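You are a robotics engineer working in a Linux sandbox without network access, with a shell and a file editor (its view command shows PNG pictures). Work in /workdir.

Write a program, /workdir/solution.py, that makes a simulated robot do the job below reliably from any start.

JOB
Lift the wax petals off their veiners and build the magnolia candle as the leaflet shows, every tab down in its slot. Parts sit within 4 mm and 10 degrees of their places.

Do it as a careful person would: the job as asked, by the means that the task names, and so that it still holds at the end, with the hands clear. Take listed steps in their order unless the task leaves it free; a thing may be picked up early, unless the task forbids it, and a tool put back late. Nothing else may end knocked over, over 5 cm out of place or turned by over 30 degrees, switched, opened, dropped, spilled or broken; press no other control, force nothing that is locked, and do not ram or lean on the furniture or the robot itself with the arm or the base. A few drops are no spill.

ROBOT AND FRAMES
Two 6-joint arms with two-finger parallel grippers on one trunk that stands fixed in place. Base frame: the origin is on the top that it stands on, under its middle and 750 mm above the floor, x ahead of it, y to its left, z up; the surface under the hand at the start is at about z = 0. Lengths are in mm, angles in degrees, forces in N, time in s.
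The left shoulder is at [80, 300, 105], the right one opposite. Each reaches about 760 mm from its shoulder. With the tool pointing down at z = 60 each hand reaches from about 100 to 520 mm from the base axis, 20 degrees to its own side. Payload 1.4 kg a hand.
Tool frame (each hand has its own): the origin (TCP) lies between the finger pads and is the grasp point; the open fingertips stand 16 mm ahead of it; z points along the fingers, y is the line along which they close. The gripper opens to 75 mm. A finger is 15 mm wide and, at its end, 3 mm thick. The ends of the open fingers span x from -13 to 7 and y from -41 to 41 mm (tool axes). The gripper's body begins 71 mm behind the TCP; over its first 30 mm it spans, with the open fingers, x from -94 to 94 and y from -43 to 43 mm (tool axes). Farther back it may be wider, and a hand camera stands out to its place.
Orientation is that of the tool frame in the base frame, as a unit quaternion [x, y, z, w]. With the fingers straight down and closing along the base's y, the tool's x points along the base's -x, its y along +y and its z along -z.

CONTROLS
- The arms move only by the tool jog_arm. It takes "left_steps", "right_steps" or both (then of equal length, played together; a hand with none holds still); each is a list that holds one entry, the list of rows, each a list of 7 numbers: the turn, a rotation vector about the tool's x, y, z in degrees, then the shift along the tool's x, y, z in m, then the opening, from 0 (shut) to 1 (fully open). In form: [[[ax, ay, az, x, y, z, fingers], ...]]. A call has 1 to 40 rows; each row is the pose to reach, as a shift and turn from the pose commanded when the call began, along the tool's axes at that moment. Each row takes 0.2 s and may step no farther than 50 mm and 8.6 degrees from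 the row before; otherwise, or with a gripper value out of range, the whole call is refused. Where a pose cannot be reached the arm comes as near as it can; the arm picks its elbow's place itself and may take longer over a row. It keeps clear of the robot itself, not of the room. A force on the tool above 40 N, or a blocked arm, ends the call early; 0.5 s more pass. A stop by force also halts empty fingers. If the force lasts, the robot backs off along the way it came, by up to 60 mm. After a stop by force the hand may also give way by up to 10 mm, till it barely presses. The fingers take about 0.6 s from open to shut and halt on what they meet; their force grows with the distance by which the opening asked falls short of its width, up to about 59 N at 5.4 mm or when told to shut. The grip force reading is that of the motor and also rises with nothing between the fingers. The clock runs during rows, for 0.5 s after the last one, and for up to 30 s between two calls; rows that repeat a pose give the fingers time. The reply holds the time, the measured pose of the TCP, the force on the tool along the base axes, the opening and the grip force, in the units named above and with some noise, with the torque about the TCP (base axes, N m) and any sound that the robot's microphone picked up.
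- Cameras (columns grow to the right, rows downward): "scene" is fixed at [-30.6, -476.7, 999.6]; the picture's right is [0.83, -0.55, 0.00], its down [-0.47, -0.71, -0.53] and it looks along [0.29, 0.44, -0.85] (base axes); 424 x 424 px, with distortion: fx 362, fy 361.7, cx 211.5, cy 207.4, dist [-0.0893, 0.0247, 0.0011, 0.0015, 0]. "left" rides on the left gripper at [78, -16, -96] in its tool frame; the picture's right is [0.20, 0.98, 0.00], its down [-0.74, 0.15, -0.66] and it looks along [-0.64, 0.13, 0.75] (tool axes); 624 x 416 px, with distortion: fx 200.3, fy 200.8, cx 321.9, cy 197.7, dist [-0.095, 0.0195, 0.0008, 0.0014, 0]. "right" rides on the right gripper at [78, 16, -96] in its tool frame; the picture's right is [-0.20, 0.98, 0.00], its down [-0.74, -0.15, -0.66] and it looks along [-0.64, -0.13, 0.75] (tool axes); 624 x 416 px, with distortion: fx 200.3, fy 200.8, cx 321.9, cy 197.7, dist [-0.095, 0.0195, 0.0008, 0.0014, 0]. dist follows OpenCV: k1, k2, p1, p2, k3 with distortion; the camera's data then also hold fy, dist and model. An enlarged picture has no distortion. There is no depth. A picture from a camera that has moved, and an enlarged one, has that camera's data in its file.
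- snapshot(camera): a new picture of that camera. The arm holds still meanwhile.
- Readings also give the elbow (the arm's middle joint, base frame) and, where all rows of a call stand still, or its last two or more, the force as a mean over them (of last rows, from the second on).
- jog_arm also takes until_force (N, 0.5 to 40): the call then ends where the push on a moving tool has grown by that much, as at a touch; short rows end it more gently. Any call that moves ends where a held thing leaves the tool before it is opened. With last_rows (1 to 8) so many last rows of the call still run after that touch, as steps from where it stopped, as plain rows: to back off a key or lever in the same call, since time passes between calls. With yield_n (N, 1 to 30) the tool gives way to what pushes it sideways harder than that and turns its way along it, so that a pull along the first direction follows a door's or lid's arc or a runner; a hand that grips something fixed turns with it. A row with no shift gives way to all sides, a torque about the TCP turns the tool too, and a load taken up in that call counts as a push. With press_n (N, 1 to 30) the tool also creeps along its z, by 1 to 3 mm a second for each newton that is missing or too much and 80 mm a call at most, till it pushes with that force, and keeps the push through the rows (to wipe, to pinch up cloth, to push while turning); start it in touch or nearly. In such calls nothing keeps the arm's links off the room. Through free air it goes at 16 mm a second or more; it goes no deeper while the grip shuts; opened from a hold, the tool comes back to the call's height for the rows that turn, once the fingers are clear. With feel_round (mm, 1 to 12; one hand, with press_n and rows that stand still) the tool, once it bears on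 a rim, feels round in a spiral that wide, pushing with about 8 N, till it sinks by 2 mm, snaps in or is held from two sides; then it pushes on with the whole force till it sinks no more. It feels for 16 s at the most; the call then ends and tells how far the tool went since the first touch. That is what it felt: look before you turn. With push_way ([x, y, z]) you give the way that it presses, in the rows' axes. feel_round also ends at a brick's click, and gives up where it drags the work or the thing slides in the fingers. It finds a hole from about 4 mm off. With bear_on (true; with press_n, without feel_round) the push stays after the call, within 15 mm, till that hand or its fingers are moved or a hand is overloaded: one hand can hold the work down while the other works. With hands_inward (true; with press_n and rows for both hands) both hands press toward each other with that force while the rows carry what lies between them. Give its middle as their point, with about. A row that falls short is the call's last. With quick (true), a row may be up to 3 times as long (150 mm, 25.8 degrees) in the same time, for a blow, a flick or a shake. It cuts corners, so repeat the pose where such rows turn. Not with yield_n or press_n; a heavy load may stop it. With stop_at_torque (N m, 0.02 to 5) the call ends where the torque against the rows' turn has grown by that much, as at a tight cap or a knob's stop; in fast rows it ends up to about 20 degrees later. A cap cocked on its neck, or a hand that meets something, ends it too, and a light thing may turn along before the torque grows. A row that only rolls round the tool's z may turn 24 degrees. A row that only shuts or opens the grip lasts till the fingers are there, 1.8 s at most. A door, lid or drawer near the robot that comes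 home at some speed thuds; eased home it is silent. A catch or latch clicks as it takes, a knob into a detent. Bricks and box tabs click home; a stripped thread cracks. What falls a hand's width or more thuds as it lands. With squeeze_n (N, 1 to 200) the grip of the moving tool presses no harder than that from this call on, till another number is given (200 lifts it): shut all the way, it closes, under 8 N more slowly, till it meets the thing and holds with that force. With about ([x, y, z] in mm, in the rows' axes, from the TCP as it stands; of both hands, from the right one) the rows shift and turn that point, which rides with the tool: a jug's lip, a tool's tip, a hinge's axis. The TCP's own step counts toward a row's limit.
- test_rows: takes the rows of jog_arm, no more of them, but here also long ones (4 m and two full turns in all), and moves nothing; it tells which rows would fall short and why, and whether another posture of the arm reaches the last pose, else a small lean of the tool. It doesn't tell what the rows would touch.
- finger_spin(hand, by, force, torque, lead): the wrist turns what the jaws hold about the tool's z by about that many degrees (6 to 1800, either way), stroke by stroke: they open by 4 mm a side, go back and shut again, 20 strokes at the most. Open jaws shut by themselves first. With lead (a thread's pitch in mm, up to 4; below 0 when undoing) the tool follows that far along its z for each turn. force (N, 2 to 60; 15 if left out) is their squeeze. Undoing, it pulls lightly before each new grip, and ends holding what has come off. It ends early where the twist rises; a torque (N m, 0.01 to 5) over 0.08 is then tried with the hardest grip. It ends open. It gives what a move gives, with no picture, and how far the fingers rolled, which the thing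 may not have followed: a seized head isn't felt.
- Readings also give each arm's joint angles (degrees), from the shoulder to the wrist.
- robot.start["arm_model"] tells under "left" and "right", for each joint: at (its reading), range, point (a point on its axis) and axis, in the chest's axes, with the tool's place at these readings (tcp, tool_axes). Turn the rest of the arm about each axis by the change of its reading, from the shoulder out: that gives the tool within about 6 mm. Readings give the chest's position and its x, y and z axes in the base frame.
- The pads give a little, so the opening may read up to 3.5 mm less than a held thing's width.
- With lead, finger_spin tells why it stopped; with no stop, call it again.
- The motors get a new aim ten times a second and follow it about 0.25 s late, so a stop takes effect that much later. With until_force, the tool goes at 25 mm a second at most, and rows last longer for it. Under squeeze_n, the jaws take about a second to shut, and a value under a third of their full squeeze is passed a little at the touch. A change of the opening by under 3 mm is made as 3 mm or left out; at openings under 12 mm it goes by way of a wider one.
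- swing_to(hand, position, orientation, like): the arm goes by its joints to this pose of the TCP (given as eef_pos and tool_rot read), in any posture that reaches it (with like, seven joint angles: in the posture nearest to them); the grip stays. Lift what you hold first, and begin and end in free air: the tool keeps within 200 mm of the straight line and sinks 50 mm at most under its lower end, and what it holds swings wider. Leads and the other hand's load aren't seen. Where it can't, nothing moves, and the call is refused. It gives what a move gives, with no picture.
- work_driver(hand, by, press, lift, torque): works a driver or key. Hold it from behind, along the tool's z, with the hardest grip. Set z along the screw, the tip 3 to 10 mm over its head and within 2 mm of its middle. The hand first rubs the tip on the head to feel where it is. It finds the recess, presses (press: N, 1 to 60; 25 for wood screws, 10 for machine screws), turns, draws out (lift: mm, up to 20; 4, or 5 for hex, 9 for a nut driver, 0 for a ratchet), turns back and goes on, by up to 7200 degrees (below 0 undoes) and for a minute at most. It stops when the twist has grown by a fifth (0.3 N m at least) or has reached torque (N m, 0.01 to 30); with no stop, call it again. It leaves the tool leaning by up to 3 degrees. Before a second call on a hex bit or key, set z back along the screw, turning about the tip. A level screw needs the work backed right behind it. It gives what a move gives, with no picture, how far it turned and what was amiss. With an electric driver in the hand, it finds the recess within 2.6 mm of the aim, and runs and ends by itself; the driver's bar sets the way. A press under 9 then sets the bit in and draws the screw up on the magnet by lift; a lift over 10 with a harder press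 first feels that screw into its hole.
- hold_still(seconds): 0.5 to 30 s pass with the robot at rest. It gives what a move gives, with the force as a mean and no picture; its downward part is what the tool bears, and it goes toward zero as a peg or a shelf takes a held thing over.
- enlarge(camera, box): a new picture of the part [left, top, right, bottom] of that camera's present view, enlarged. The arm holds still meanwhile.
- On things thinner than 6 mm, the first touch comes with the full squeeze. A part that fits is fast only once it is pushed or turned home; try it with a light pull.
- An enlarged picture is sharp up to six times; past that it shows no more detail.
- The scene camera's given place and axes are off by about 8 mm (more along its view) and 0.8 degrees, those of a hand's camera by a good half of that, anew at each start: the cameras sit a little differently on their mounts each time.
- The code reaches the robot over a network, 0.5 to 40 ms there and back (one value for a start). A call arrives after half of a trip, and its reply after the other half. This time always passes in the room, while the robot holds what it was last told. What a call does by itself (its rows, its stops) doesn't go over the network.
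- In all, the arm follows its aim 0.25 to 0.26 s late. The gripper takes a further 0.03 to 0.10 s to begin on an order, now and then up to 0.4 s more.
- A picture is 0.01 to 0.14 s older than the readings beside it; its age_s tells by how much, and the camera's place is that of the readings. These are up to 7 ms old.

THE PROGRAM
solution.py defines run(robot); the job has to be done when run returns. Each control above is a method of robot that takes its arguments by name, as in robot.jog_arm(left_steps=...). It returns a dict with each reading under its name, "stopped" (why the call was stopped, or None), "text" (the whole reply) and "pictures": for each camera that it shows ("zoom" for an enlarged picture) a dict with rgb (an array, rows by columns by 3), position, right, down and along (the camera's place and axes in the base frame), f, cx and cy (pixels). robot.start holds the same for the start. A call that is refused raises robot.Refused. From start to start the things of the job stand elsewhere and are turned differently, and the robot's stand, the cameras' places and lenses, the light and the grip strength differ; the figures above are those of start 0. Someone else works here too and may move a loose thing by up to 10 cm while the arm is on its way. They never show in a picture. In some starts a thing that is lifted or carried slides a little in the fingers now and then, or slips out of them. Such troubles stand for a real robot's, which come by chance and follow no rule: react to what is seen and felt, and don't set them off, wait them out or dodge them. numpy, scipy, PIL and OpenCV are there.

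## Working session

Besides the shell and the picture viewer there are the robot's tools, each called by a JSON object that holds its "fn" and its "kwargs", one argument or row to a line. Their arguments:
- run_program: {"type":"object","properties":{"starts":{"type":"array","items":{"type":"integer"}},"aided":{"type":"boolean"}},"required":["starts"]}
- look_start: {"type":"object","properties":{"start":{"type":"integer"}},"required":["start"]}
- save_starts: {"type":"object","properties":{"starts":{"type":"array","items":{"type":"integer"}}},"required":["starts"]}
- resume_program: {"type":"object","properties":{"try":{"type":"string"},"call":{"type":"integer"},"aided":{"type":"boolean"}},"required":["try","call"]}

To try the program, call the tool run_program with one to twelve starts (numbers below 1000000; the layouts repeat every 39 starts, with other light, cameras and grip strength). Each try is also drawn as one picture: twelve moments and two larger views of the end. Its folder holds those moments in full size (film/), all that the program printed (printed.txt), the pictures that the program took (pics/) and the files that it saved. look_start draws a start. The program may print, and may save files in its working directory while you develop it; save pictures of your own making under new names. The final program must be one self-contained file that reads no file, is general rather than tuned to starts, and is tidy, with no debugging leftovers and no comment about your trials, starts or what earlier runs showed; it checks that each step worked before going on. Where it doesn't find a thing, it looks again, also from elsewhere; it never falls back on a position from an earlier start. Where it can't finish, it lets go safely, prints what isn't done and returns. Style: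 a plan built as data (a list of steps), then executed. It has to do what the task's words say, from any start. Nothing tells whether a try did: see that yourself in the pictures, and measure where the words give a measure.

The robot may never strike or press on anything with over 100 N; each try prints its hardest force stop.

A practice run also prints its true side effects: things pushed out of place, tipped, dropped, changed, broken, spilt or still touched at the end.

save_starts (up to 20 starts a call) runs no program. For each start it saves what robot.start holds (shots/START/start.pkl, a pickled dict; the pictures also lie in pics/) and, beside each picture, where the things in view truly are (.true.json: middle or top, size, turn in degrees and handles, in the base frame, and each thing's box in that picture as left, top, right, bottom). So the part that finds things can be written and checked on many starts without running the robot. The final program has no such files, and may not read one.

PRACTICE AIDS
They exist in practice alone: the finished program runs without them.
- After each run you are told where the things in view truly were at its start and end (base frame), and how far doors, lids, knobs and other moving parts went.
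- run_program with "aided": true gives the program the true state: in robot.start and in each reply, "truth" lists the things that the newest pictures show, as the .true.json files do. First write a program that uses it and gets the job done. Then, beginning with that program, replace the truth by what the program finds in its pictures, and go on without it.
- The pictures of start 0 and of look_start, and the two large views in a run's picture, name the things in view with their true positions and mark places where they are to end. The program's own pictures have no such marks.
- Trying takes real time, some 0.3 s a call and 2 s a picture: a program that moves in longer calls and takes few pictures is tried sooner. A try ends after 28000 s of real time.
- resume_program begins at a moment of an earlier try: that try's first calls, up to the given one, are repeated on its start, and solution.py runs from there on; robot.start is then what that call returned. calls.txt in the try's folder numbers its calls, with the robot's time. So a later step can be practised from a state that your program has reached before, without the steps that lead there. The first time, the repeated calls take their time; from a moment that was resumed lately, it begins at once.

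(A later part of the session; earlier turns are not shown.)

```bash
cd /workdir && cat parts/g_planning.py; grep -n "see_held\|close_on" runs/073_start162/log.txt | awk -F'[][ ]' '$2>360 && $2<625' | cut -c1-150
```

```text
# ---------------------------------------------------------------- grasps and moves

FINGER_TIP = FINGER[0, 0]
SLOT_DEPTH = 11.7
HOVER = 28.0
SLOTS = {WHITE: OUTER_SLOTS, HEART: [CENTRE_HOLE], PINK: INNER_SLOTS}     # in the order of building
SPINS = {WHITE: np.eye(4)[None], PINK: np.eye(4)[None], HEART: pose(rot("z", np.arange(0, 360, 20)))}
PROPS = {WHITE: [(0, 0), (42, 0), (50, 0), (58, 0), (0, -32), (0, 32)],     # let go with this much more tilt, or roll,
         PINK: [(0, 0), (34, 0), (42, 0), (50, 0), (58, 0)], HEART: [(0, 0)]}       # it still falls back to rest
TIP_AIR = 0.8       # left between the fingertips and the table
LINE_OF_SIGHT = np.linspace([18, 0, -10], [74, 0, -90], 7)      # from near the fingertips to the hand's camera
WITHDRAWN = pose(at=-50 * UP)


def seat_of(kind, slot):
    """The pose, on the base, of a part whose tab is down in that slot."""
    return SLOTS[kind][slot] @ pose(at=-kind.foot - SLOT_DEPTH * UP)


def standing(kind, slot):
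    """The same once it is let go and leans on the slot's outer wall."""
    lean = kind.seated_lean
    return SLOTS[kind][slot] @ pose(rot("y", lean), [-0.09 * lean, 0, -SLOT_DEPTH]) @ pose(at=-kind.foot)


@dataclass(eq=False)
class Grasp:
    pose: np.ndarray    # the tool in the part's frame
    width: float        # of the part between the pads
    opening: float      # on the way in
    give: float         # how much higher it may be taken to spare the table
    cost: float
    for_slots: bool = True
    endwise: bool = False       # the fingers come and go along their length, not from above
    tab_axis: int = None        # of the part, if the fingers close along it on the tab

    def turned(self, spin):
        return replace(self, pose=spin @ self.pose)

    def as_held(self):
        """The grasp once the fingers are shut: they turn a tab square to their pads."""
        if self.tab_axis is None:
            return self
        normal, closing = np.eye(3)[self.tab_axis], self.pose[:3, 1]
        R = Rotation.from_rotvec(np.cross(closing, normal) * np.sign(closing @ normal)).as_matrix() @ self.pose[:3, :3]
        return replace(self, pose=pose(R, apply(self.pose, FINGER_TIP * UP) * (1 - normal) - FINGER_TIP * R[:, 2]))

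    def way_out(self, tool):
        """The direction from which the open fingers come to this pose without brushing what lies between them."""
        if self.endwise:
            return -tool[:3, 2]
        return unit(UP - tool[:3, 1] * tool[2, 1])


PUSHING = Grasp(np.eye(4), 0, 14, 5, 3.0, False, endwise=True)      # from behind
DRAGGING = Grasp(np.eye(4), 0, 2, 5, 7.0, False, endwise=True)      # by the fingertips in a petal's hollow


def tool_at(point, R, depth):
    return pose(R, point - R @ [0.5, 0, FINGER_TIP - depth])


def rim_grasps(kind, along, depths, leans, **sizes):
    """Across the blade by its two rims, with the camera over the tab or over the tip, in sight of one face."""
    rim = kind.body[:, 8:10].mean(1)
    point = np.array([np.interp(along, BLADE_RINGS, rim[:, 0]), 0, np.interp(along, BLADE_RINGS, rim[:, 2])])
    face, grasps = unit(np.cross(rim[-1] - rim[0], [0, 1, 0])), []
    for lean, spin in itertools.product(leans, (0, 180)):
        T = tool_at(point, rot("y", -lean) @ DOWN @ rot("z", spin), np.interp(lean, (-24, 16), depths))
        sight = abs(angle_between(apply(T, [78, 0, -96]) - kind.middle, face) - 90)
        if sight > 15:
            grasps.append(Grasp(T, cost=abs(lean) / 200 + max(24 - sight, 0) / 14, **sizes))
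    return grasps


def tab_grasps(kind, height):
    """By the tab, to draw a petal whose rims are hemmed in out into the open."""
    R = rot("y", kind.rest_tilts[0])
    point = height * UP
    depth = R[2] @ point - (kind.mesh.vertices @ R[2]).min() - TIP_AIR
    grasps = []
    for (lean, spin), roll in itertools.product([(0, 180), (-15, 180), (-30, 180), (-28, 0)], (-20, 0, 20)):
        level = rot("y", lean) @ DOWN @ rot("z", spin)
        corner = [6.7 if spin else -5.0, 0, FINGER_TIP]
        at = [depth * np.tan(np.radians(-lean - (0 if spin else 40))).clip(max=0), 0, -depth] - level @ corner
        at[2] += max(0, -depth - apply(pose(level, at), [-corner[0], 0, FINGER_TIP])[2])
        T = pose(R.T @ rot("x", roll), point) @ pose(level, at)
        grasps.append(Grasp(T, 10, 19, 5 if spin else 2, 1.5 + abs(roll) / 40, False, tab_axis=1))
    return grasps


def pinches(kind):
    """By the raised rim of a petal that leans on something."""
    blade = (kind.body[:, :9] + kind.body[:, :8:-1]) / 2
    ring, grasps = np.searchsorted(BLADE_RINGS, 0.5), []
    for rim, next_in in ((0, 1), (8, 7)):
        inward = unit(blade[ring, next_in] - blade[ring, rim])
        normal = unit(np.cross(inward, blade[ring + 2, next_in] - blade[ring - 2, next_in]))
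        R = np.c_[np.cross(normal, inward), normal, inward]
        grasps += [Grasp(tool_at(blade[ring, rim], R @ rot("y", lean) @ rot("z", spin), 6), 3, 14, 1, 2, False, True)
                   for lean in (-36, -12, 12, 36) for spin in (0, 180)]
    return grasps


def overturned_grasps(kind):
    """By the tab that sticks up from an overturned petal: by its edges to shift it, by its faces to turn it over."""
    steepest = kind.rest_tilts[-1]
    R = rot("y", -steepest)
    stances = [(-42, 0), (-20, 0), (-20, 180), (5, 0), (5, 180), (28, 180)]
    edges = [Grasp(tool_at(-6.5 * UP, R @ rot("x", roll) @ rot("y", lean) @ DOWN @ rot("z", spin), 3),
                   10, 22, 3, 0.3 + abs(roll) / 25, False, tab_axis=1)
             for (lean, spin), roll in itertools.product(stances, (-20, 0, 20))]
    faces = [Grasp(tool_at(-3.5 * UP, rot("y", steepest - tilt) @ rot("z", spin), 0),
                   3.6, 14, 5, 0.3, False, endwise=True, tab_axis=0)
             for tilt in kind.rest_tilts[1:] for spin in (-90, 90)]
    return edges + faces


GRASPS = {
    WHITE: rim_grasps(WHITE, 0.61, (7, 7), range(-8, 50, 8), width=54.5, opening=66, give=3.5)
    + tab_grasps(WHITE, -2.5) + pinches(WHITE) + overturned_grasps(WHITE),
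    PINK: rim_grasps(PINK, 0.75, (8, 4), range(-38, 66, 6), width=38, opening=48, give=1.5)
    + tab_grasps(PINK, 0) + overturned_grasps(PINK),
    HEART: [Grasp(tool_at(17 * UP, rot("y", lean) @ DOWN, max(9 - abs(lean) / 15, 5)), 21, 38, 4, abs(lean) / 40)
            for lean in [*range(-60, 61, 15), -120, -90, 90, 120]]}


def hand_distance(points, width):
    """Least distance from the hand to points in the tool frame; below zero if one is inside it."""
    x, y, z = np.moveaxis(points, -1, 0)
    back, front, inner, outer = (np.interp(-z, -FINGER[:, 0], column) for column in FINGER[:, 1:].T)
    y = abs(y) - width / 2
    finger = np.stack([np.maximum(0.76 * (back - x), x - front), np.maximum(inner - y, y - outer), z - FINGER_TIP], -1)
    palm = np.stack([abs(x) - 100, y - 30, z + 66], -1)
    return np.minimum(*(norm(np.maximum(d, 0)) + np.minimum(d.max(-1), 0) for d in (finger, palm))).min(-1)


def slot_clearances(kind, grip, width):
    """The hand's distance at a slot from the earlier layers, then from a part in each next slot round."""
    layers = list(SLOTS)[:list(SLOTS).index(kind)]
    below = [apply(standing(k, s), k.skin) for k in layers for s in range(len(SLOTS[k]))]
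    groups = [np.concatenate([BASE.vertices] + below)]
    groups += [apply(standing(kind, s), kind.skin) for s in range(1, len(SLOTS[kind]))]
    view = inv(seat_of(kind, 0) @ grip)
    return np.array([hand_distance(apply(view, points), width) for points in groups])


@functools.cache
def clearances_of(kind):
    return np.array([slot_clearances(kind, grasp.pose, grasp.width + 5) - 99 * (not grasp.for_slots)
                     for grasp in GRASPS[kind]])


def crowding(clearances, slot, taken):
    """Cost of working at a slot while those in the set taken are filled."""
    count = clearances.shape[-1]
    least = clearances[..., [0] + [(s - slot) % count for s in taken if s != slot]].min(-1)
    return np.where(least > 0.5, np.exp(-(least.clip(0.5) - 2) / 1.5), np.inf)


def surface(kind, T):
    return apply(T, np.r_[kind.skin, kind.tab.reshape(-1, 3), kind.tab.mean(1)])


def stamp(heights, kind, T):
    points = surface(kind, T)
    np.maximum.at(heights, cells(points), np.maximum(points[:, 2], 1))
    return heights


def room_under(kind, T):
    """How high anything under a part can reach: nothing is there if it lies flat on the table."""
    points, heights = surface(kind, T), np.full(CELLS, TALL, np.float32)
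    flat = points[:, 2].min() < 6 and min(angle_between(T[2, :3], R[2]) for R in rot("y", kind.rest_tilts)) < 5
    np.minimum.at(heights, cells(points), 0 if flat or kind is HEART else np.maximum(points[:, 2] - 4, 0))
    return -widened(-heights, 4)


def above_table(T, grasp, floor=0.0):
    """How far the tool must be raised for its open fingertips to clear the table."""
    return np.maximum(floor + TIP_AIR - apply(T, finger_points(grasp.opening)[:16])[..., 2].min(-1), 0)


def posture_cost(obstacles, tools, opening, rise, on_table):
    """Cost of holding the tool at each pose and rise mm over it; infinite where it can't be done."""
    arm = obstacles.arm
    q = arm.solve(tools)
    free = np.minimum(margin(q), margin(arm.solve(raised(tools, rise))))
    cost, can = np.full(free.shape, np.inf), free > 1.5
    reach = norm(tools[can][:, :2, 3] - [60, 300 * arm.side])
    total = np.exp(-(free[can] - 2) / 4) + np.maximum(reach - 430, 0) / 200
    fingers, palm = obstacles.hand_room(q[can], opening, obstacles.heights, obstacles.medium)
    total += 0.4 * np.maximum(8 - palm, 0) + np.select([palm < -4, palm < 3], [np.inf, 3])
    body = body_room(arm.side, q[can], opening)
    total += np.where(body < -3, np.inf, np.maximum(20 - body, 0) ** 2 / 100)
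    if on_table:
        points, sight = apply(tools[can], finger_points(opening)), apply(tools[can], LINE_OF_SIGHT)
        near = [obstacles.above(heights, points) for heights in (obstacles.tight, obstacles.medium)]
        total += sum(weight * np.clip(-air, 0, 15) for weight, air in zip((0.6, 0.12, 0.03), [fingers] + near))
        total += np.where(fingers < -9, np.inf, 1.5 * (obstacles.above(obstacles.heights, sight) < 0))
    cost[can] = total
    return cost


def table_cost(obstacles, kind, poses, grasp):
    """Cost of a grasp on a part at each pose, and the turn about its own axis that gives it."""
    tools = poses[:, None] @ SPINS[kind] @ grasp.pose
    lift = above_table(tools, grasp, np.minimum(apply(poses, kind.mesh.vertices)[..., 2].min(-1), 3)[:, None])
    cost = posture_cost(obstacles, raised(tools, lift), grasp.opening, 25, True)
    if grasp.endwise:
        cost += posture_cost(obstacles, tools @ WITHDRAWN, grasp.opening, 25, False)
    cost += np.where(lift > grasp.give, np.inf, 0.5 * (lift / grasp.give) ** 2)
    return cost.min(1), cost.argmin(1)


def sweeping_cost(obstacles, starts, strokes, opening):
    """Cost of the risk that the fingers brush something on these strokes, which would carry it along."""
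    path = np.linspace(0, 1, 10)[:, None, None, None] * strokes[:, None] + apply(starts, finger_points(opening))
    return sum(np.clip(-obstacles.above(heights, path).min(0), 0, 15)
               for heights in (obstacles.heights, obstacles.tight)) * 0.7


def pushes(obstacles, kind, T, grasp):
    """Ways to make the SHOVES with a part at T: which of them each makes, its cost, the tool's start and its stroke."""
    points = apply(T, np.r_[kind.skin[::5], kind.tab.mean(1)])
    middle = np.r_[apply(T, kind.middle)[:2], max(points[:, 2].min(), 0)]
    rootward = unit((T[:3, 3] - middle) * [1, 1, 0])
    own = Obstacles(obstacles.arm, stamp(obstacles.heights.copy(), kind, T))
    shoves = np.nonzero((unit(SHOVES) @ rootward > 0.8) | (grasp is PUSHING))[0]
    gaps, yaws = (13, 22) if grasp is PUSHING else (4, 10, 16), range(0, 360, 30)
    which, gap, lean, yaw = grid(shoves, gaps, range(13), yaws).T
    shifts = SHOVES[which.astype(int)]
    ways = unit(shifts)
    if grasp is PUSHING:
        along, across = (axis @ (middle - points).T for axis in (ways, np.cross(UP, ways)))
        tips = middle - ways * (np.where(abs(across) < 11, along, 0).max(1) + gap)[:, None] + 4 * UP
        strokes, cost = shifts + ways * (gap - 6)[:, None], gap / 100
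    else:
        tips, strokes = middle + rootward * gap[:, None], shifts
        tips[:, 2] = widened(stamp(np.zeros(CELLS, np.float32), kind, T), 4)[cells(tips)] + 4
        cost = angle_between(ways, rootward) / 10
    slant = np.ceil(lean / 6)
    R = rot("z", 60 * lean + 30 * slant) @ rot("y", 20 * slant) @ DOWN @ rot("z", yaw)
    starts = pose(R, tips - R @ [0, 0, FINGER_TIP])
    cost += posture_cost(own, starts, grasp.opening, 25, True) + grasp.cost + slant * 0.2
    cost[margin(own.arm.solve(starts @ pose(at=-HOVER * UP))) < 1.5] = np.inf
    for share in (0.5, 1):
        cost += posture_cost(obstacles, pose(at=share * strokes) @ starts, grasp.opening, 25, True) / 2
        overlap = (obstacles.tight[cells(points + share * shifts[:, None])] > 1).mean(1)
        cost += np.where(overlap < 0.2 + (obstacles.tight[cells(points)] > 1).mean(), 12 * overlap, np.inf)
    possible = cost < np.inf
    cost[possible] += sweeping_cost(obstacles, starts[possible], strokes[possible], grasp.opening)
    best = cost.reshape(-1, len(yaws)).argmin(1) + np.arange(0, len(cost), len(yaws))
    best = best[cost[best] < np.inf]
    return zip(which[best].astype(int), cost[best], starts[best], strokes[best])


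def release_cost(obstacles, kind, rests, grasp):
    """Cost of leaving a held part on each resting place, and the pose in which to let it go."""
    level = rot("y", kind.rest_tilts[0])
    props = [level.T @ rot("x", roll) @ rot("y", tilt) @ level for tilt, roll in PROPS[kind]]
    poses = np.array([resting(kind, rests[:, :3, :3] @ prop, apply(rests, kind.middle)) for prop in props])
    costs, spins = map(np.array, zip(*(table_cost(obstacles, kind, T, grasp) for T in poses)))
    costs += norm(PROPS[kind])[:, None] / 25
    best = costs.argmin(0), np.arange(len(rests))
    return costs[best], poses[best] @ SPINS[kind][spins[best]]


def slot_cost(obstacles, kind, base, grasp):
    """Cost of a grasp at each slot, apart from crowding, and the turn that gives it."""
    seats = base @ np.array([seat_of(kind, s) for s in range(len(SLOTS[kind]))])
    cost = posture_cost(obstacles, seats[:, None] @ SPINS[kind] @ grasp.pose, grasp.width + 5, 32, False)
    return cost.min(1), cost.argmin(1)


class Planner:
    """Finds the cheapest chain of moves that fills a kind's slots. A part that can't go straight to a slot
    is set down on the table, or stood in another slot, and taken anew. A move costs 1 and more for its risks."""

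    def __init__(self, kind, base, rests, table_maps, flower_maps):
        self.kind, self.base, self.rests = kind, base, rests
        self.table_maps, self.flower_maps = table_maps, flower_maps
        self.grasps, self.slots = GRASPS[kind], range(len(SLOTS[kind]))
        self.at_rest = np.array([[table_cost(m, kind, rests, g)[0] for g in self.grasps] for m in table_maps.values()])
        self.to_rest = np.array([[release_cost(m, kind, rests, g.as_held())[0] for g in self.grasps]
                                 for m in table_maps.values()])
        self.at_slot = np.array([[slot_cost(m, kind, base, g)[0] for g in self.grasps] for m in flower_maps.values()])
        self.taking = 1 + np.array([grasp.cost for grasp in self.grasps])
        self.sets = [frozenset(taken) for count in range(len(self.slots), -1, -1)
                     for taken in itertools.combinations(self.slots, count)]
        self.work = {taken: np.stack([self.at_slot[..., s] + crowding(clearances_of(kind), s, taken)
                                      for s in self.slots], -1) for taken in self.sets}
        self.to_finish = {taken: 0.0 if len(taken) == len(self.slots) else 200.0 for taken in self.sets}
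        for taken in self.sets[1:] * 4:
            self.to_finish[taken] = min(self.to_finish[taken], self.adding(taken), self.restanding(taken)[0])

    def delivery(self, work, taken):
        """Cost of seating the held part in each slot and finishing from there."""
        return work + [np.inf if s in taken else self.to_finish[taken | {s}] for s in self.slots]

    def adding(self, taken):
        return (self.at_rest.min(-1) + self.taking + self.delivery(self.work[taken], taken).min(-1)).min()

    def restanding(self, taken):
        """(cost, slot, costs by arm and grasp) of the best move of a seated part to another slot."""
        options = [(np.inf, None, None)]
        for slot in taken:
            work = self.work[taken - {slot}]
            onward = np.delete(self.delivery(work, taken - {slot}), slot, -1).min(-1, initial=np.inf)
            costs = work[..., slot] + self.taking + onward + 1
            options.append((costs.min(), slot, costs))
        return min(options, key=lambda option: option[0])

    def values(self, taken):
        """Cost to finish with a part in each arm and grasp, and with a part on each resting place."""
        in_hand = self.delivery(self.work[taken], taken).min(-1)
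        for _ in range(4):
            resting_value = (self.at_rest + (self.taking + in_hand)[..., None]).min((0, 1))
            in_hand = np.minimum(in_hand, (self.to_rest + resting_value).min(-1))
        return in_hand, resting_value

    def destinations(self, arm, grasp, taken, missed):
        """(slot or None, pose) where a part held with this grasp could go, the best first."""
        kind = self.kind
        to_slots, spins = slot_cost(self.flower_maps[arm], kind, self.base, grasp)
        clearances = slot_clearances(kind, grasp.pose, grasp.width + 5) - 99 * (not grasp.for_slots)
        to_slots = self.delivery(to_slots + [crowding(clearances, s, taken) for s in self.slots], taken)
        to_rests, releases = release_cost(self.table_maps[arm], kind, self.rests, grasp)
        poses = np.r_[[self.base @ seat_of(kind, s) @ SPINS[kind][spins[s]] for s in self.slots], releases]
        costs = np.r_[to_slots, to_rests + np.minimum(self.values(taken)[1], 400)]
        costs += sum(norm(apply(poses, kind.middle) - place) < 12 for place in missed) ** 2
        return [(int(k) if k in self.slots else None, poses[k]) for k in np.argsort(costs)[:25] if costs[k] < np.inf]
243:[372 633s] close_on [ 69.  -4. 139.   6.  -1.   9.] B phi 23 side 0 at [22.99  0.39 34.92] F [-2.6 -4.5  6.8]
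244:[375 637s]  see_held -> 0.93 w 38.10 B phi 23 side 1 at [22.99 -0.25 35.48] F [ 0.5  0.2 -2.4]
254:[396 677s] close_on [ 69.  13. 118.  20.  29. -37.] B phi 23 side 1 at [22.87 -0.13 34.34] F [-0.9 -3.4  3. ]
255:[399 681s]  see_held -> 0.84 w 38.10 B phi 23 side 1 at [22.87 -0.09 35.03] F [-0.4 -0.9 -1.6]
265:[415 716s] close_on [ 62.  -3. 138.   9.  17. -16.] B phi 23 side 0 at [21.73 -0.36 32.59] F [ 0.  -4.3  3.7]
266:[418 720s]  see_held -> 0.93 w 38.10 B phi 23 side 1 at [22.2  -0.13 33.74] F [ 0.2 -0.9 -2.5]
276:[439 758s] close_on [ 70.  14. 117.  19.  29. -36.] B phi 22 side 1 at [21.66 -0.76 33.1 ] F [2.3 0.9 5.5]
277:[442 762s]  see_held -> 0.91 w 38.10 B phi 22 side 2 at [22.8  -0.13 34.34] F [ 0.3  0.  -2.5]
287:[458 796s] close_on [ 63.  -3. 137.   9.  17. -15.] B phi 23 side -0 at [22.35 -0.59 33.03] F [ 0.2 -2.2  6.8]
288:[461 800s]  see_held -> 0.91 w 38.10 B phi 23 side -0 at [22.08 -0.3  33.64] F [ 0.3  0.4 -2.6]
298:[482 839s] close_on [ 70.  15. 116.  20.  29. -37.] B phi 23 side 0 at [22.22 -2.3  32.39] F [0.8 0.9 4.5]
299:[485 843s]  see_held -> 0.82 w 38.10 B phi 23 side 1 at [22.83 -0.13 34.61] F [-0.2  0.2 -1.1]
309:[504 882s] close_on [ 63.  -3. 138.   8.  17. -15.] B phi 22 side 0 at [21.44 -0.04 32.16] F [-1.1 -1.   0.5]
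310:[507 886s]  see_held -> 0.89 w 37.90 B phi 22 side 1 at [21.99 -0.14 32.9 ] F [-0.1 -0.4 -2.8]
320:[528 925s] close_on [ 70.  15. 116.  20.  28. -36.] B phi 23 side 1 at [21.41 -1.55 32.31] F [2.1 1.3 4.8]
321:[531 929s]  see_held -> 0.86 w 38.10 B phi 23 side 0 at [22.26 -0.15 34.02] F [-0.2  0.3 -3.2]
336:[550 968s] close_on [ 63.  -2. 137.   9.  16. -16.] B phi 23 side 0 at [21.62 -0.32 32.18] F [-0.5  0.  -0.5]
337:[553 972s]  see_held -> 0.93 w 38.10 B phi 23 side 0 at [21.99 -0.13 33.54] F [-0.6 -0.1 -2.1]
347:[574 1011s] close_on [ 69.  15. 116.  19.  30. -37.] B phi 22 side 0 at [21.34 -0.81 32.79] F [ 0.8 -0.3  4.6]
348:[577 1015s]  see_held -> 0.86 w 38.10 B phi 22 side 1 at [21.99 -0.25 33.66] F [ 0.6 -0.3 -2.5]
358:[593 1048s] close_on [ 62.  -3. 138.   9.  17. -16.] B phi 22 side 0 at [22.51  0.67 33.59] F [-3.2 -5.3  4.6]
359:[596 1052s]  see_held -> 0.86 w 38.10 B phi 23 side 0 at [22.47 -0.25 34.54] F [-0.1  0.4 -1.9]
369:[617 1090s] close_on [ 69.  14. 117.  20.  29. -37.] B phi 22 side 0 at [21.78 -2.52 32.95] F [1.7 0.7 4.6]
370:[620 1095s]  see_held -> 0.86 w 38.10 B phi 23 side -1 at [22.26 -0.14 34.42] F [-0.8 -0.8 -2.1]
373:[623 1102s]  see_held -> 0.66 w 38.10 B phi 23 side -1 at [22.19 -0.13 34.53] foot [-1.85  0.7  55.96] yaw 0 tilt 2.4 roll -5.6 F [-4.9 -3.  -2.6]
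```

```bash
cd /workdir; wc -l parts/*.py; cat parts/i_building.py
```

```text
   104 parts/a_geometry.py
   218 parts/b_arm.py
   211 parts/c_room.py
   170 parts/d_shapes.py
   158 parts/e_vision.py
   235 parts/f_finding.py
   334 parts/g_planning.py
   291 parts/h_workshop.py
   606 parts/i_building.py
  2327 total


# ---------------------------------------------------------------- handling the parts

SQUEEZE = 12.0
FLOWER_SHADOW = 215.0       # how far from its middle the finished flower can get in the hand's way
TOOL = np.eye(4)


def seating_error(kind, slot, T):
    """How far a part at T on the base stands above its seat, and lies off it in mm and in degrees."""
    error = inv(standing(kind, slot)) @ T
    turn = angle_between(error[:3, 2], UP) if kind is HEART else np.degrees(norm(to_twist(error)[:3]))
    foot, middle = (apply(error, point) - point for point in (kind.foot, kind.middle))
    return foot[2], norm(middle), turn


def sits_well(part):
    height, shift, turn = seating_error(part.kind, part.slot, part.estimate.pose)
    return part.estimate.score > 0.3 and height < 2 and shift < 3.5 and turn < 7


def grasping_pose(kind, T, grasp, height=0.0):
    """The tool that far short of its grasp on a part at T, its fingertips clear of the table."""
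    floor = min(apply(T, kind.mesh.vertices)[:, 2].min(), 3)
    tool = raised(T @ grasp.pose, above_table(T @ grasp.pose, grasp, floor))
    return pose(at=height * grasp.way_out(tool)) @ tool


@dataclass(eq=False)
class Reach:
    """A way to take a part or, with a stroke, to push it along the table."""
    cost: float
    part: Part
    arm: Arm
    grasp: Grasp
    stroke: np.ndarray = None


class Chooser(Workplace):
    """Decides which part to take next, and how."""

    def __init__(self, robot):
        super().__init__(robot)
        self.planner = None
        self.failures = []      # (the part's place, arm, tool pose) of each reach that came to nothing

    def taken(self, kind):
        return frozenset(part.slot for part in self.seated(kind))

    def resting_places(self, kind):
        """Poses in which a part could be set down, on open table within reach."""
        heights = self.obstacles(self.arm).heights
        heights[disc(self.base[:3, 3], 90)] = TALL
        room = open_room(heights)
        spots, appeal = [], np.minimum(room, 70) - norm(CELL_CENTRES - self.base[:2, 3]) / 10
        appeal[(room < 48) | (CELL_CENTRES[..., 0] < 130)] = -np.inf
        while len(spots) < 12 and appeal.max() > -np.inf:
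            spots.append(np.r_[CELL_CENTRES.reshape(-1, 2)[appeal.argmax()], 0])
            appeal[disc(spots[-1], 70)] = -np.inf
        R = np.concatenate([rot("z", np.arange(0, 360, 30 if tilt else 360)) @ rot("y", tilt)
                            for tilt in kind.rest_tilts[:2]])
        return np.concatenate([resting(kind, R, spot) for spot in spots])

    def replan(self, kind):
        self.planner = Planner(kind, self.base, self.resting_places(kind),
                               {arm: self.obstacles(arm, finished=True) for arm in self.arms},
                               {arm: self.obstacles(arm, self.seated()) for arm in self.arms})

    def failures_at(self, part):
        place = apply(self.placed(part), part.kind.middle)
        return [(arm, tool) for spot, arm, tool in self.failures if norm(spot - place) < 25]

    def on_flower(self, part):
        return part.slot is None and norm(part.middle[:2] - self.base[:2, 3]) < 75 and part.middle[2] > 16

    def rating(self, reach):
        """A reach's cost: more for a change of arms or for being like a failed one, less if it frees the flower."""
        tool = self.placed(reach.part) @ reach.grasp.pose
        cost = reach.cost + 0.3 * (reach.arm is not self.arm) - 8 * self.on_flower(reach.part)
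        for arm, failed in self.failures_at(reach.part):
            change = inv(failed) @ tool
            same_spot = norm(apply(change, FINGER_TIP * UP) - FINGER_TIP * UP) < 12 and abs(change[1, 1]) > 0.9
            same_posture = arm is reach.arm and np.trace(change[:3, :3]) > 2.8
            cost += 0.3 + 2 * same_spot + 2 * same_posture
        return cost

    def grasp_costs(self, part, poses, finished=False):
        """By arm, grasp and pose: the cost of that grasp on the part at that pose, and the turn that gives it."""
        maps = [self.obstacles(arm, [part], finished) for arm in self.arms]
        table = np.array([[table_cost(m, part.kind, poses, grasp) for grasp in GRASPS[part.kind]] for m in maps])
        return table[:, :, 0], table[:, :, 1].astype(int)

    def hemmed_in(self, part):
        """Whether a loose part would be hard to take once the flower stands."""
        if norm(part.middle - self.base[:3, 3]) > FLOWER_SHADOW:
            return False
        own = [[grasp.cost] for grasp in GRASPS[part.kind]]
        now, later = ((self.grasp_costs(part, part.estimate.pose[None], finished)[0] + own).min()
                      for finished in (False, True))
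        return later > max(1.5, min(now + 0.7, 20))

    def drawings(self, kind):
        """Ways to take a part out of its slot, if one sits badly or is better stood in another."""
        planner, taken = self.planner, self.taken(kind)
        cost, slot, costs = planner.restanding(taken)
        for part in self.seated(kind):
            if not sits_well(part):
                cost, slot = -np.inf, part.slot
                costs = planner.work[taken - {slot}][..., slot] + planner.taking
        if not cost < planner.adding(taken) - 0.01:
            return []
        part = next(part for part in self.seated(kind) if part.slot == slot)
        return [Reach(costs[a, g], part, arm,
                      grasp.turned(SPINS[kind][slot_cost(planner.flower_maps[arm], kind, self.base, grasp)[1][slot]]))
                for a, arm in enumerate(self.arms) for g, grasp in enumerate(GRASPS[kind])]

    def takings(self, part, onward):
        costs, spins = (table[..., 0] for table in self.grasp_costs(part, part.estimate.pose[None]))
        return [Reach(costs[a, g] + onward[a, g], part, arm, grasp.turned(SPINS[part.kind][spins[a, g]]))
                for a, arm in enumerate(self.arms) for g, grasp in enumerate(GRASPS[part.kind])]

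    def pushings(self, part, onward):
        """Ways to push a part to where it is easier to take, or at least toward the open table."""
        T, reaches = part.estimate.pose, []
        ends = pose(at=SHOVES) @ (T if part.kind is HEART else come_to_rest(part.kind, T))
        afterwards = (self.grasp_costs(part, ends)[0] + onward[..., None]).min((0, 1))
        to_go = lambda places: norm(places[..., None, :2] - self.planner.rests[:, :2, 3]).min(-1)
        astray = (to_go(part.middle + SHOVES) - to_go(part.middle)) / 20
        afterwards = np.minimum(afterwards + astray / 4, onward.min() + 13 + astray) + part.pushed
        hollow_up = part.kind is not HEART and angle_between(T[2, :3], rot("y", part.kind.rest_tilts[0])[2]) < 10
        for arm, grasp in itertools.product(self.arms, [PUSHING, DRAGGING] if hollow_up else [PUSHING]):
            obstacles = self.obstacles(arm, [part])
            cramped = np.maximum(60 - open_room(obstacles.heights)[cells(part.middle + SHOVES)], 0) / 25
            reaches += [Reach(cost + afterwards[k] + cramped[k], part, arm, grasp.turned(inv(T) @ start), stroke)
                        for k, cost, start, stroke in pushes(obstacles, part.kind, T, grasp)]
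        return reaches

    def choose(self, kind, parts):
        """The cheapest reach, for one of these loose parts or for a seated one, to which there is a free way."""
        self.replan(kind)
        onward = self.planner.taking + np.minimum(self.planner.values(self.taken(kind))[0], 400)
        fallen = any(map(self.on_flower, parts))
        reaches = [] if fallen else self.drawings(kind)
        if not reaches:
            reaches = [reach for part in parts for reach in self.takings(part, onward)]
            if fallen or min(map(self.rating, reaches), default=0) > onward.min() + PUSHING.cost:
                if any(part.middle[0] > FAR_SIDE for part in parts):
                    self.room.allow_leaflet()
                reaches = [way for part in parts for way in self.takings(part, onward) + self.pushings(part, onward)]
        unlike = {}
        for reach in sorted((reach for reach in reaches if reach.cost < np.inf), key=self.rating):
            unlike.setdefault((reach.part, reach.arm, reach.grasp.pose.round(2).tobytes()), reach)
        for reach in list(unlike.values())[:80]:
            tools = [grasping_pose(kind, self.placed(reach.part), reach.grasp, height) for height in (HOVER, 0)]
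            tools += [] if reach.stroke is None else [pose(at=reach.stroke) @ tools[-1]]
            if self.reachable(reach.arm, tools, reach.grasp.opening):
                return reach
        for part in parts:
            part.inspected = False
        raise Setback(f"no {kind.name} can be taken")


class Builder(Chooser):
    """Takes parts, carries them and seats them."""

    def __init__(self, robot):
        super().__init__(robot)
        self.grasp = None                   # the one meant for the part in hand
        self.flower = self.target = None    # the base as the hand sees it, and the seat aimed at on it
        self.missed = []                    # places that the part in hand didn't get to
        self.base_in_doubt = self.flower_in_doubt = False
        self.unfound = dict.fromkeys(SLOTS, 0)      # parts whose search can wait until the others are seated

    def take_stock(self, kind):
        """Makes sure that every part of a kind is found, and that the loose ones have been looked at closely."""
        if self.flower_in_doubt and self.seated():
            self.review(self.seated())
        self.flower_in_doubt = False
        wanted = lambda: self.missing(kind) > (self.unfound[kind] if self.loose(kind) else 0)
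        for _ in range(3):
            if wanted():
                self.search(kind)
            for part in [part for part in self.loose(kind) if not part.inspected]:
                self.inspect(part, twice=bool(self.failures_at(part)))
            for part in list(filter(self.on_flower, self.loose(kind))):
                self.assign_slot(part)
            if not wanted() and all(part.inspected for part in self.loose(kind)):
                break
        self.unfound[kind] = self.missing(kind)

    def assign_slot(self, part):
        """Takes a part that was found on the flower for seated, if its tab is in a free slot."""
        kind, T = part.kind, inv(self.base) @ part.estimate.pose
        for slot in set(range(len(SLOTS[kind]))) - self.taken(kind):
            height, shift, turn = seating_error(kind, slot, T)
            if height < 9 and shift < 12 and turn < 15:
                part.slot, part.estimate.pose, part.inspected = slot, T, False
                return self.review([part])

    def fetch(self, kind, parts):
        """Takes a part in hand, or only pushes one to where it can be taken."""
        reach = self.choose(kind, parts)
        part, T = reach.part, self.placed(reach.part)
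        self.failures.append((apply(T, kind.middle), reach.arm, T @ reach.grasp.pose))
        self.use(reach.arm)
        if part.slot is not None:
            self.draw_out(part, reach.grasp)
        elif reach.stroke is None:
            self.approach(part, reach.grasp)
            self.close_on(part, reach.grasp, part.estimate.pose)
        else:
            self.approach(part, reach.grasp)
            part.pushed += 1
            return (self.push if reach.grasp.opening == PUSHING.opening else self.drag)(part, reach.stroke)
        self.failures.pop()

    def approach(self, part, grasp):
        """Lowers the open fingers to their place at a loose part, measuring it anew on the way."""
        arm = self.arm
        tool = lambda height: grasping_pose(part.kind, part.estimate.pose, grasp, height)
        part.inspected = False
        arm.set_fingers(grasp.opening)
        self.travel(arm.solve(tool(HOVER)))
        self.measure(part, 2, 3, 0.28)
        arm.move(TOOL, tool(9))
        arm.expect(TOOL, tool(9), 8)
        arm.settle(TOOL, tool(9), [3, 3, 3, 2, 2, 3], tries=2)
        self.measure(part, 0.4, 0.9, 0.1)
        arm.move(TOOL, tool(0))
        arm.expect(TOOL, tool(0), 8)
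        arm.settle(TOOL, tool(0), [2, 2, 2, 1.2, 1.2, 0.7], tries=4)
        arm.expect(TOOL, tool(0), 6 if grasp.tab_axis == 1 else 3.5)

    def push(self, part, stroke):
        arm = self.arm
        path = pose(at=np.outer([0.25, 0.5, 0.75, 1, 1 - 5 / norm(stroke)], stroke)) @ arm.tool()
        for tool in path:
            arm.move(TOOL, tool, pace=4)
            arm.expect(TOOL, tool, 8)
        part.estimate.pose = pose(at=stroke - 10 * unit(stroke)) @ part.estimate.pose
        self.rise(pace=7)

    def drag(self, part, stroke):
        arm = self.arm
        for shares in (np.zeros(14), [0, 0, 0, 0.25, 0.5, 0.75, 1]):
            path = arm.solve(pose(at=np.outer(shares, stroke)) @ arm.tool())
            arm.follow(list(path), pace=5, rest=0, press_n=2, push_way=(-arm.tool()[2, :3]).tolist())
            arm.synchronise()
        part.estimate.pose = pose(at=0.7 * stroke) @ part.estimate.pose
        self.rise(pace=7)

    def draw_out(self, part, grasp):
        arm = self.arm
        self.flower = guess(self.base, 1, 2.5, BASE_MIDDLE)
        arm.set_fingers(grasp.width + 7)
        self.travel(arm.solve(raised(self.placed(part) @ grasp.pose, HOVER)))
        for height in (12, 4, 0):
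            self.see_flower(apply(self.flower.pose @ part.estimate.pose, part.kind.mesh.vertices))
            goal = raised(self.flower.pose @ part.estimate.pose @ grasp.pose, height)
            arm.move(TOOL, goal)
            arm.settle(TOOL, goal, [1.5, 1.5, 1.5, 0.7, 0.7, 1])
        self.close_on(part, grasp, self.flower.pose @ part.estimate.pose)

    def close_on(self, part, grasp, T):
        """Shuts the fingers on a part at T, lifts it and measures how it is held."""
        arm = self.arm
        self.grasp = replace(grasp, pose=inv(T) @ arm.tool()).as_held()
        self.grip = guess(inv(self.grasp.pose), 2, 1.5, part.kind.middle)
        arm.set_fingers(0, squeeze_n=SQUEEZE)
        if self.slipped() or not -5 < arm.width - grasp.width < (3 if grasp.for_slots else 7):
            raise Setback(f"the fingers missed the {part.kind.name}")
        self.parts.remove(part)
        self.held, self.missed, part.pushed = part, [], 0
        arm.follow(self.obstacles(arm).lifted(arm.q, HOVER, self.load()), pace=7)
        self.see_held(close_view(arm, apply(arm.tool(), self.load()), 14), part.kind.mesh, 6, self.bodies())

    def slipped(self):
        return self.arm.width < 0.45 * self.grasp.width

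    def see_held(self, picture, mesh, degrees, others):
        """Measures the held part, which should have moved between the pads by no more than about that much."""
        arm, kind = self.arm, self.held.kind
        if self.slipped():
< truncated lines 296-310 >
...one):
        return [(part.kind.crown, self.flower.pose @ part.estimate.pose) for part in self.seated() if part is not but]

    def see_flower(self, also):
        """Measures the base by its own edges and by the parts in it, in a picture that also shows these points."""
        arm, flower = self.arm, self.flower
        rim = apply(flower.pose, rot("z", np.arange(0, 360, 45))[:, :, 0] * 50 + BASE_MIDDLE)
        picture = close_view(arm, np.r_[rim, also], 8)
        others = [(part.kind.crown, flower.pose @ part.estimate.pose) for part in self.seated() if not sits_well(part)]
        fit = track(picture, self.flower_body(), flower.loosened(0.4, 1, BASE_MIDDLE),
                    cover_of(picture, others + self.in_hand()), search_steps(3 * (flower.score == 0)))
        if fit.score < 0.25:
            self.base_in_doubt = True
            raise Setback("the flower can't be made out")
        self.flower = fit
        self.shift_base(fit.pose, 0.1 * (fit.score > 0.4))
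        return picture

    def flower_body(self):
        return BASE_BODY + [(part.kind.crown, part.estimate.pose) for part in self.seated() if sits_well(part)]

    def shift_base(self, T, share):
        """The base stands loose: takes it to have gone that share of the way along the table to T."""
        change = inv(self.base) @ T
        shift = apply(change, BASE_MIDDLE) * [1, 1, 0]
        self.base = self.base @ pose(rot("z", share * heading(change)), share * shift)

    def refind_base(self):
        """Looks for the flower from above, as it may have been moved."""
        middle, body = apply(self.base, BASE_MIDDLE), self.flower_body()
        for aside in ((-40, 0), (0, 90), (0, -90)):
            self.view(middle, (240, 300), aside)
            for spot in [middle] + lime_spots(wide_view(self.arm))[:3]:
                picture = close_view(self.arm, spot, 110)
                cover = cover_of(picture, self.in_hand())
                starts = [guess(self.base, 1, 2.5, BASE_MIDDLE)]
                starts += [guess(T, 2, 3, BASE_MIDDLE) for T in find_base(picture, spot).pose @ FIFTHS]
                fit = max((track(picture, body, start, cover, search_steps(3)) for start in starts),
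                          key=lambda fit: fit.score - abs(heading(inv(self.base) @ fit.pose)) / 2000)
                if fit.score > 0.45:
                    self.shift_base(fit.pose, 1)
                    return self.replan(self.planner.kind)

    def deliver(self, for_slots=True):
        """Takes the held part to the best slot or resting place to which there is a free way, or else back."""
        arm, kind = self.arm, self.held.kind
        for_slots = for_slots and self.grasp.for_slots and len(self.missed) < 4
        grasp = replace(self.grasp, pose=inv(self.grip.pose), width=arm.width, give=8, for_slots=for_slots)
        for slot, goal in self.planner.destinations(arm, grasp, self.taken(kind), self.missed):
            if self.reachable(arm, raised(goal @ grasp.pose, [HOVER, 1]), arm.width):
                self.missed.append(apply(goal, kind.middle))
                return self.set_down(goal, grasp) if slot is None else self.insert(slot, goal)
        slot, origin = self.held.slot, self.placed(self.held)
        self.failures += [(apply(origin, kind.middle), arm, origin @ self.grasp.pose)] * 3
        if slot is None:
            self.set_down(origin, grasp)
        else:
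            self.insert(slot, self.planner.base @ seat_of(kind, slot))

    def set_down(self, goal, grasp):
        arm, kind = self.arm, self.held.kind
        tool = raised(goal @ grasp.pose, max(1.0, above_table(goal @ grasp.pose, grasp)))
        self.travel(arm.solve(raised(goal @ grasp.pose, HOVER)))
        arm.move(TOOL, tool, pace=6)
        arm.settle(TOOL, tool, [3, 3, 3, 3, 3, 0.8], tries=3)
        self.let_go(grasp.opening, guess(goal, 8, 4, kind.middle), None)
        if grasp.endwise:
            arm.move(TOOL, tool @ WITHDRAWN, pace=4)
        self.rise(pace=7)

    def let_go(self, opening, estimate, slot):
        part, self.held = self.held, None
        part.estimate, part.slot = estimate, slot
        self.parts.append(part)
        self.arm.set_fingers(opening)

    def rise(self, pace):
        arm = self.arm
        arm.follow(self.obstacles(arm).lifted(arm.q, HOVER, self.load()), pace)

    def foot(self):
        """The end of the held part's tab, in the tool frame."""
        return self.grip.pose @ pose(at=self.held.kind.foot)

    def over_mouth(self, height, aside=(0, 0)):
        return self.flower.pose @ self.target @ pose(at=self.held.kind.foot + np.r_[aside, SLOT_DEPTH + height])

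    def from_mouth(self, frame):
        """Where a frame on the tool is, counted from the middle of the slot's mouth."""
        return (inv(self.over_mouth(0)) @ self.arm.tool() @ frame)[:3, 3]

    def height(self):
        return self.from_mouth(self.foot())[2]

    def look(self, mesh):
        picture = self.see_flower(apply(self.arm.tool(), self.load()))
        self.see_held(picture, mesh, 2, self.crowns())
        return picture

    def tab_shows(self, picture):
        """Whether the end of the held part's tab is in sight, as it can't be in a slot."""
        kind, T = self.held.kind, self.arm.tool() @ self.grip.pose
        end = apply(T, kind.foot + grid([0], [-3, 0, 3], [1, 2.5]))
        end = end[picture.lookup(cover_of(picture, self.crowns() + [(kind.crown, T)]), end) > 1000]
        return len(end) > 3 and picture.lookup(likeness(picture, kind), end).mean() > 0.5

    def insert(self, slot, seat):
        """Lines the tab up over the slot by sight, enters it, pushes it to the bottom and lets go."""
        arm, part = self.arm, self.held
        self.flower, self.target = guess(self.base, 1, 2.5, BASE_MIDDLE), inv(self.planner.base) @ seat
        q = arm.solve(raised(self.base @ self.target @ inv(self.grip.pose), HOVER))
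        self.travel(([q] + self.obstacles(arm).lifted(q, 40 * bool(self.seated()), self.load()))[-1])
        for height in (16, 4)[not self.seated():]:
            self.look(part.kind.mesh)
            arm.move(self.foot(), self.over_mouth(height))
        self.enter()
        self.push_home()
        self.let_go(arm.width + 6, Estimate(inv(self.flower.pose) @ arm.tool() @ self.grip.pose, self.grip.cov), slot)
        self.rise(pace=7)
        if self.check_seated([part]):
            self.review([part])

    def enter(self):
        """Tries the tab in the slot, each time allowing for the error that a stop on the rim has shown."""
        aside = np.zeros(2)
        for outward in (0.6, -0.6, 0, 0):
            self.lower(aside)
            foot = self.from_mouth(self.foot())
            if foot[2] < -2.8:
                return
            sight = unit(foot - self.from_mouth(self.arm.mount))    # a single camera errs most along its line of sight
            aside = np.clip(0.8 * (foot[2] + CHAMFER / 2) * sight[:2] / min(sight[2], -0.5), -2, 2) + [outward, 0]
            self.arm.move(self.foot(), self.over_mouth(4, aside), pace=4)
        raise Setback(f"the {self.held.kind.name} didn't enter its slot")

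    def lower(self, aside):
        """Lines the tab up and lowers it by the shoulder alone, which keeps it on course."""
        arm, kind, tolerance = self.arm, self.held.kind, np.array([1.5, 1.5, 2, 0.45, 0.45, 1.2])
        for attempt in range(5):
            self.look(kind.mesh)
            rate = arm.rates(self.foot())[3:, 1]
            start = pose(at=rate * np.clip(self.height(), 2.5, 5) / rate[2]) @ self.over_mouth(0, aside)
            if (abs(arm.miss(self.foot(), start)) <= tolerance * (1.3 + 0.2 * attempt)).all():
                break
            arm.settle(self.foot(), start, tolerance)
        arm.follow([arm.q - np.eye(6)[1] * (self.height() + 4) / rate[2]], pace=3, rest=1)
        self.look(kind.crown)
        if -2.8 < self.height() < -0.6:
            arm.move(self.foot(), self.over_mouth(-6, aside), pace=3)
            self.look(kind.crown)

    def push_home(self):
        """Pushes the tab to the bottom of the slot, no more than a millimetre aside of where it went in."""
        kind, entered = self.held.kind, self.from_mouth(self.foot())[:2]
        for beyond, left in ((1, 1), (1.5, 1.2), (2.5, 1.8), (3.5, 2.5)):
            self.arm.move(self.foot(), self.over_mouth(-SLOT_DEPTH - beyond, entered - entered.clip(-1, 1)), pace=3)
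            picture = self.look(kind.crown)
            if self.height() < left - SLOT_DEPTH:
                if self.tab_shows(picture):
                    raise Setback(f"the {kind.name} has gone down beside its slot")
                return
        raise Setback(f"the {kind.name} won't go down in its slot")

    def check_seated(self, parts):
        """Measures how these parts stand on the base; returns those that aren't seen to sit well."""
        picture = self.see_flower(np.concatenate([apply(self.flower.pose @ part.estimate.pose, part.kind.mesh.vertices)
                                                  for part in parts]))
        for part in parts:
            kind, cover = part.kind, cover_of(picture, self.crowns(part))
            priors = [guess(self.flower.pose @ standing(kind, part.slot), 1.5, 0.7, kind.foot),
                      guess(self.flower.pose @ part.estimate.pose, 5, 2.5, kind.foot)]
            near, far = (track(picture, [(kind.crown, TOOL)], prior, cover, search_steps(3)) for prior in priors)
            fit = far if far.score > max(near.score + 0.12, 0.45) else near
            part.estimate = Estimate(inv(self.flower.pose) @ fit.pose, fit.cov, fit.score)
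            if sits_well(part):
                part.estimate.pose = standing(kind, part.slot)
        return [part for part in parts if not sits_well(part)]

    def review(self, parts):
        """Looks at seated parts from several sides until each is seen to sit well; forgets those that are gone."""
        best = {part: Estimate(part.estimate.pose, part.estimate.cov) for part in parts}
        for aside in ((-60, 0), (0, 90), (0, -90)):
            self.view(apply(self.base, BASE_MIDDLE), (200, 250, 300), aside)
            self.flower = guess(self.base, 1, 2.5, BASE_MIDDLE)
            parts = self.check_seated(parts)
            best = {part: max(best[part], part.estimate, key=lambda fit: fit.score) for part in parts}
            if not parts:
                return
        for part in parts:
            part.estimate = best[part]
            if part.estimate.score < 0.3:
                self.parts.remove(part)

    def seat(self, kind, count):
        """Moves parts of this kind until that many of them sit well in their slots."""
        for _ in range(8):
            if not self.held:
                if len(self.seated(kind)) >= count and all(map(sits_well, self.seated(kind))):
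                    return
                self.take_stock(kind)
                self.fetch(kind, self.loose(kind))
            if self.held:
                self.deliver(for_slots=self.held.kind is kind)
        raise Setback(f"the {kind.name} is still not seated")

    def make_room(self, kind):
        """Moves the parts of a kind that the flower would hem in out into the open, or the last white one to a slot."""
        for _ in range(8):
            if not self.held:
                self.take_stock(kind)
                parts = list(filter(self.hemmed_in, self.loose(kind)))
                if not parts:
                    return
                self.fetch(kind, parts)
            if self.held:
                self.deliver(for_slots=self.held.kind is WHITE and not any(map(self.hemmed_in, self.loose())))

    def check_layers(self, *kinds):
        """Looks the flower over, and seats anew what has come out of place."""
        if not self.held:
            self.review(self.seated())
        for kind in sorted(kinds, key=lambda kind: not (self.held and self.held.kind is kind)):
            self.seat(kind, len(SLOTS[kind]))

    def back_off(self):
        """After a setback: gives up a hold that has failed, and takes the hand up into free air."""
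        arm, self.flower_in_doubt = self.arm, True
        if self.held:
            arm.set_fingers(0)
            self.held = None if self.slipped() else self.held
        if not self.held and arm.opening == 0:
            arm.set_fingers(self.grasp.opening)
        if arm.too_close:
            self.edge_away()
        if arm.tool()[2, 3] < 150:
            self.rise(pace=10)
        if self.boxed_in:
            self.edge_away()
        if self.base_in_doubt:
            self.base_in_doubt = False
            self.refind_base()

    def clear_hands(self):
        if self.held:
            self.deliver(for_slots=False)
        self.park()


# ---------------------------------------------------------------- the plan

@dataclass
class Step:
    name: str
    action: object
    arguments: tuple = ()
    tries: int = 3
    needed: bool = True


def seating_steps(kind):
    total = len(SLOTS[kind])
    return [Step(f"seat {kind.name} {count} of {total}", Builder.seat, (kind, count), tries=16)
            for count in range(1, total + 1)]


PLAN = [
    Step("fold the arms out of the way", Builder.fold_arms),
    Step("find the flower base", Builder.locate_base),
    Step("calibrate the nearer arm", Builder.calibrate_arm, (0,)),
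    Step("calibrate the farther arm", Builder.calibrate_arm, (1,)),
    Step("survey the farther arm's side", Builder.survey, (1,)),
    Step("survey the nearer arm's side", Builder.survey, (0,)),
    *(Step(f"move any {kind.name} out of the flower's way", Builder.make_room, (kind,), tries=5, needed=False)
      for kind in (PINK, HEART, WHITE)),
    *seating_steps(WHITE),
    Step("check the white petals", Builder.check_layers, (WHITE,), tries=8),
    *seating_steps(HEART),
    *seating_steps(PINK),
    Step("check the whole flower", Builder.check_layers, (WHITE, HEART, PINK), tries=8),
]
BACK_OFF = Step("back off", Builder.back_off)
FINISH = Step("put down what is held and take the hands clear", Builder.clear_hands, tries=5)


def carry_out(builder, step):
    """Tries a step until it works; says whether it did."""
    for attempt in range(step.tries):
        try:
            if attempt:
                builder.back_off()
            step.action(builder, *step.arguments)
            return True
        except (Setback, builder.arm.robot.Refused, ValueError) as setback:     # ValueError: a fit that broke down
            print(f"{step.name}: {setback}")
    return False


def run(robot):
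    builder, not_done = Builder(robot), []
    for done, step in enumerate(PLAN):
        if not carry_out(builder, step):
            carry_out(builder, BACK_OFF)
            if step.needed:
                not_done = PLAN[done:]
                break
    if not carry_out(builder, FINISH):
        not_done.append(FINISH)
    print("Not done: " + "; ".join(step.name for step in not_done) if not_done else "The magnolia candle is built.")
```

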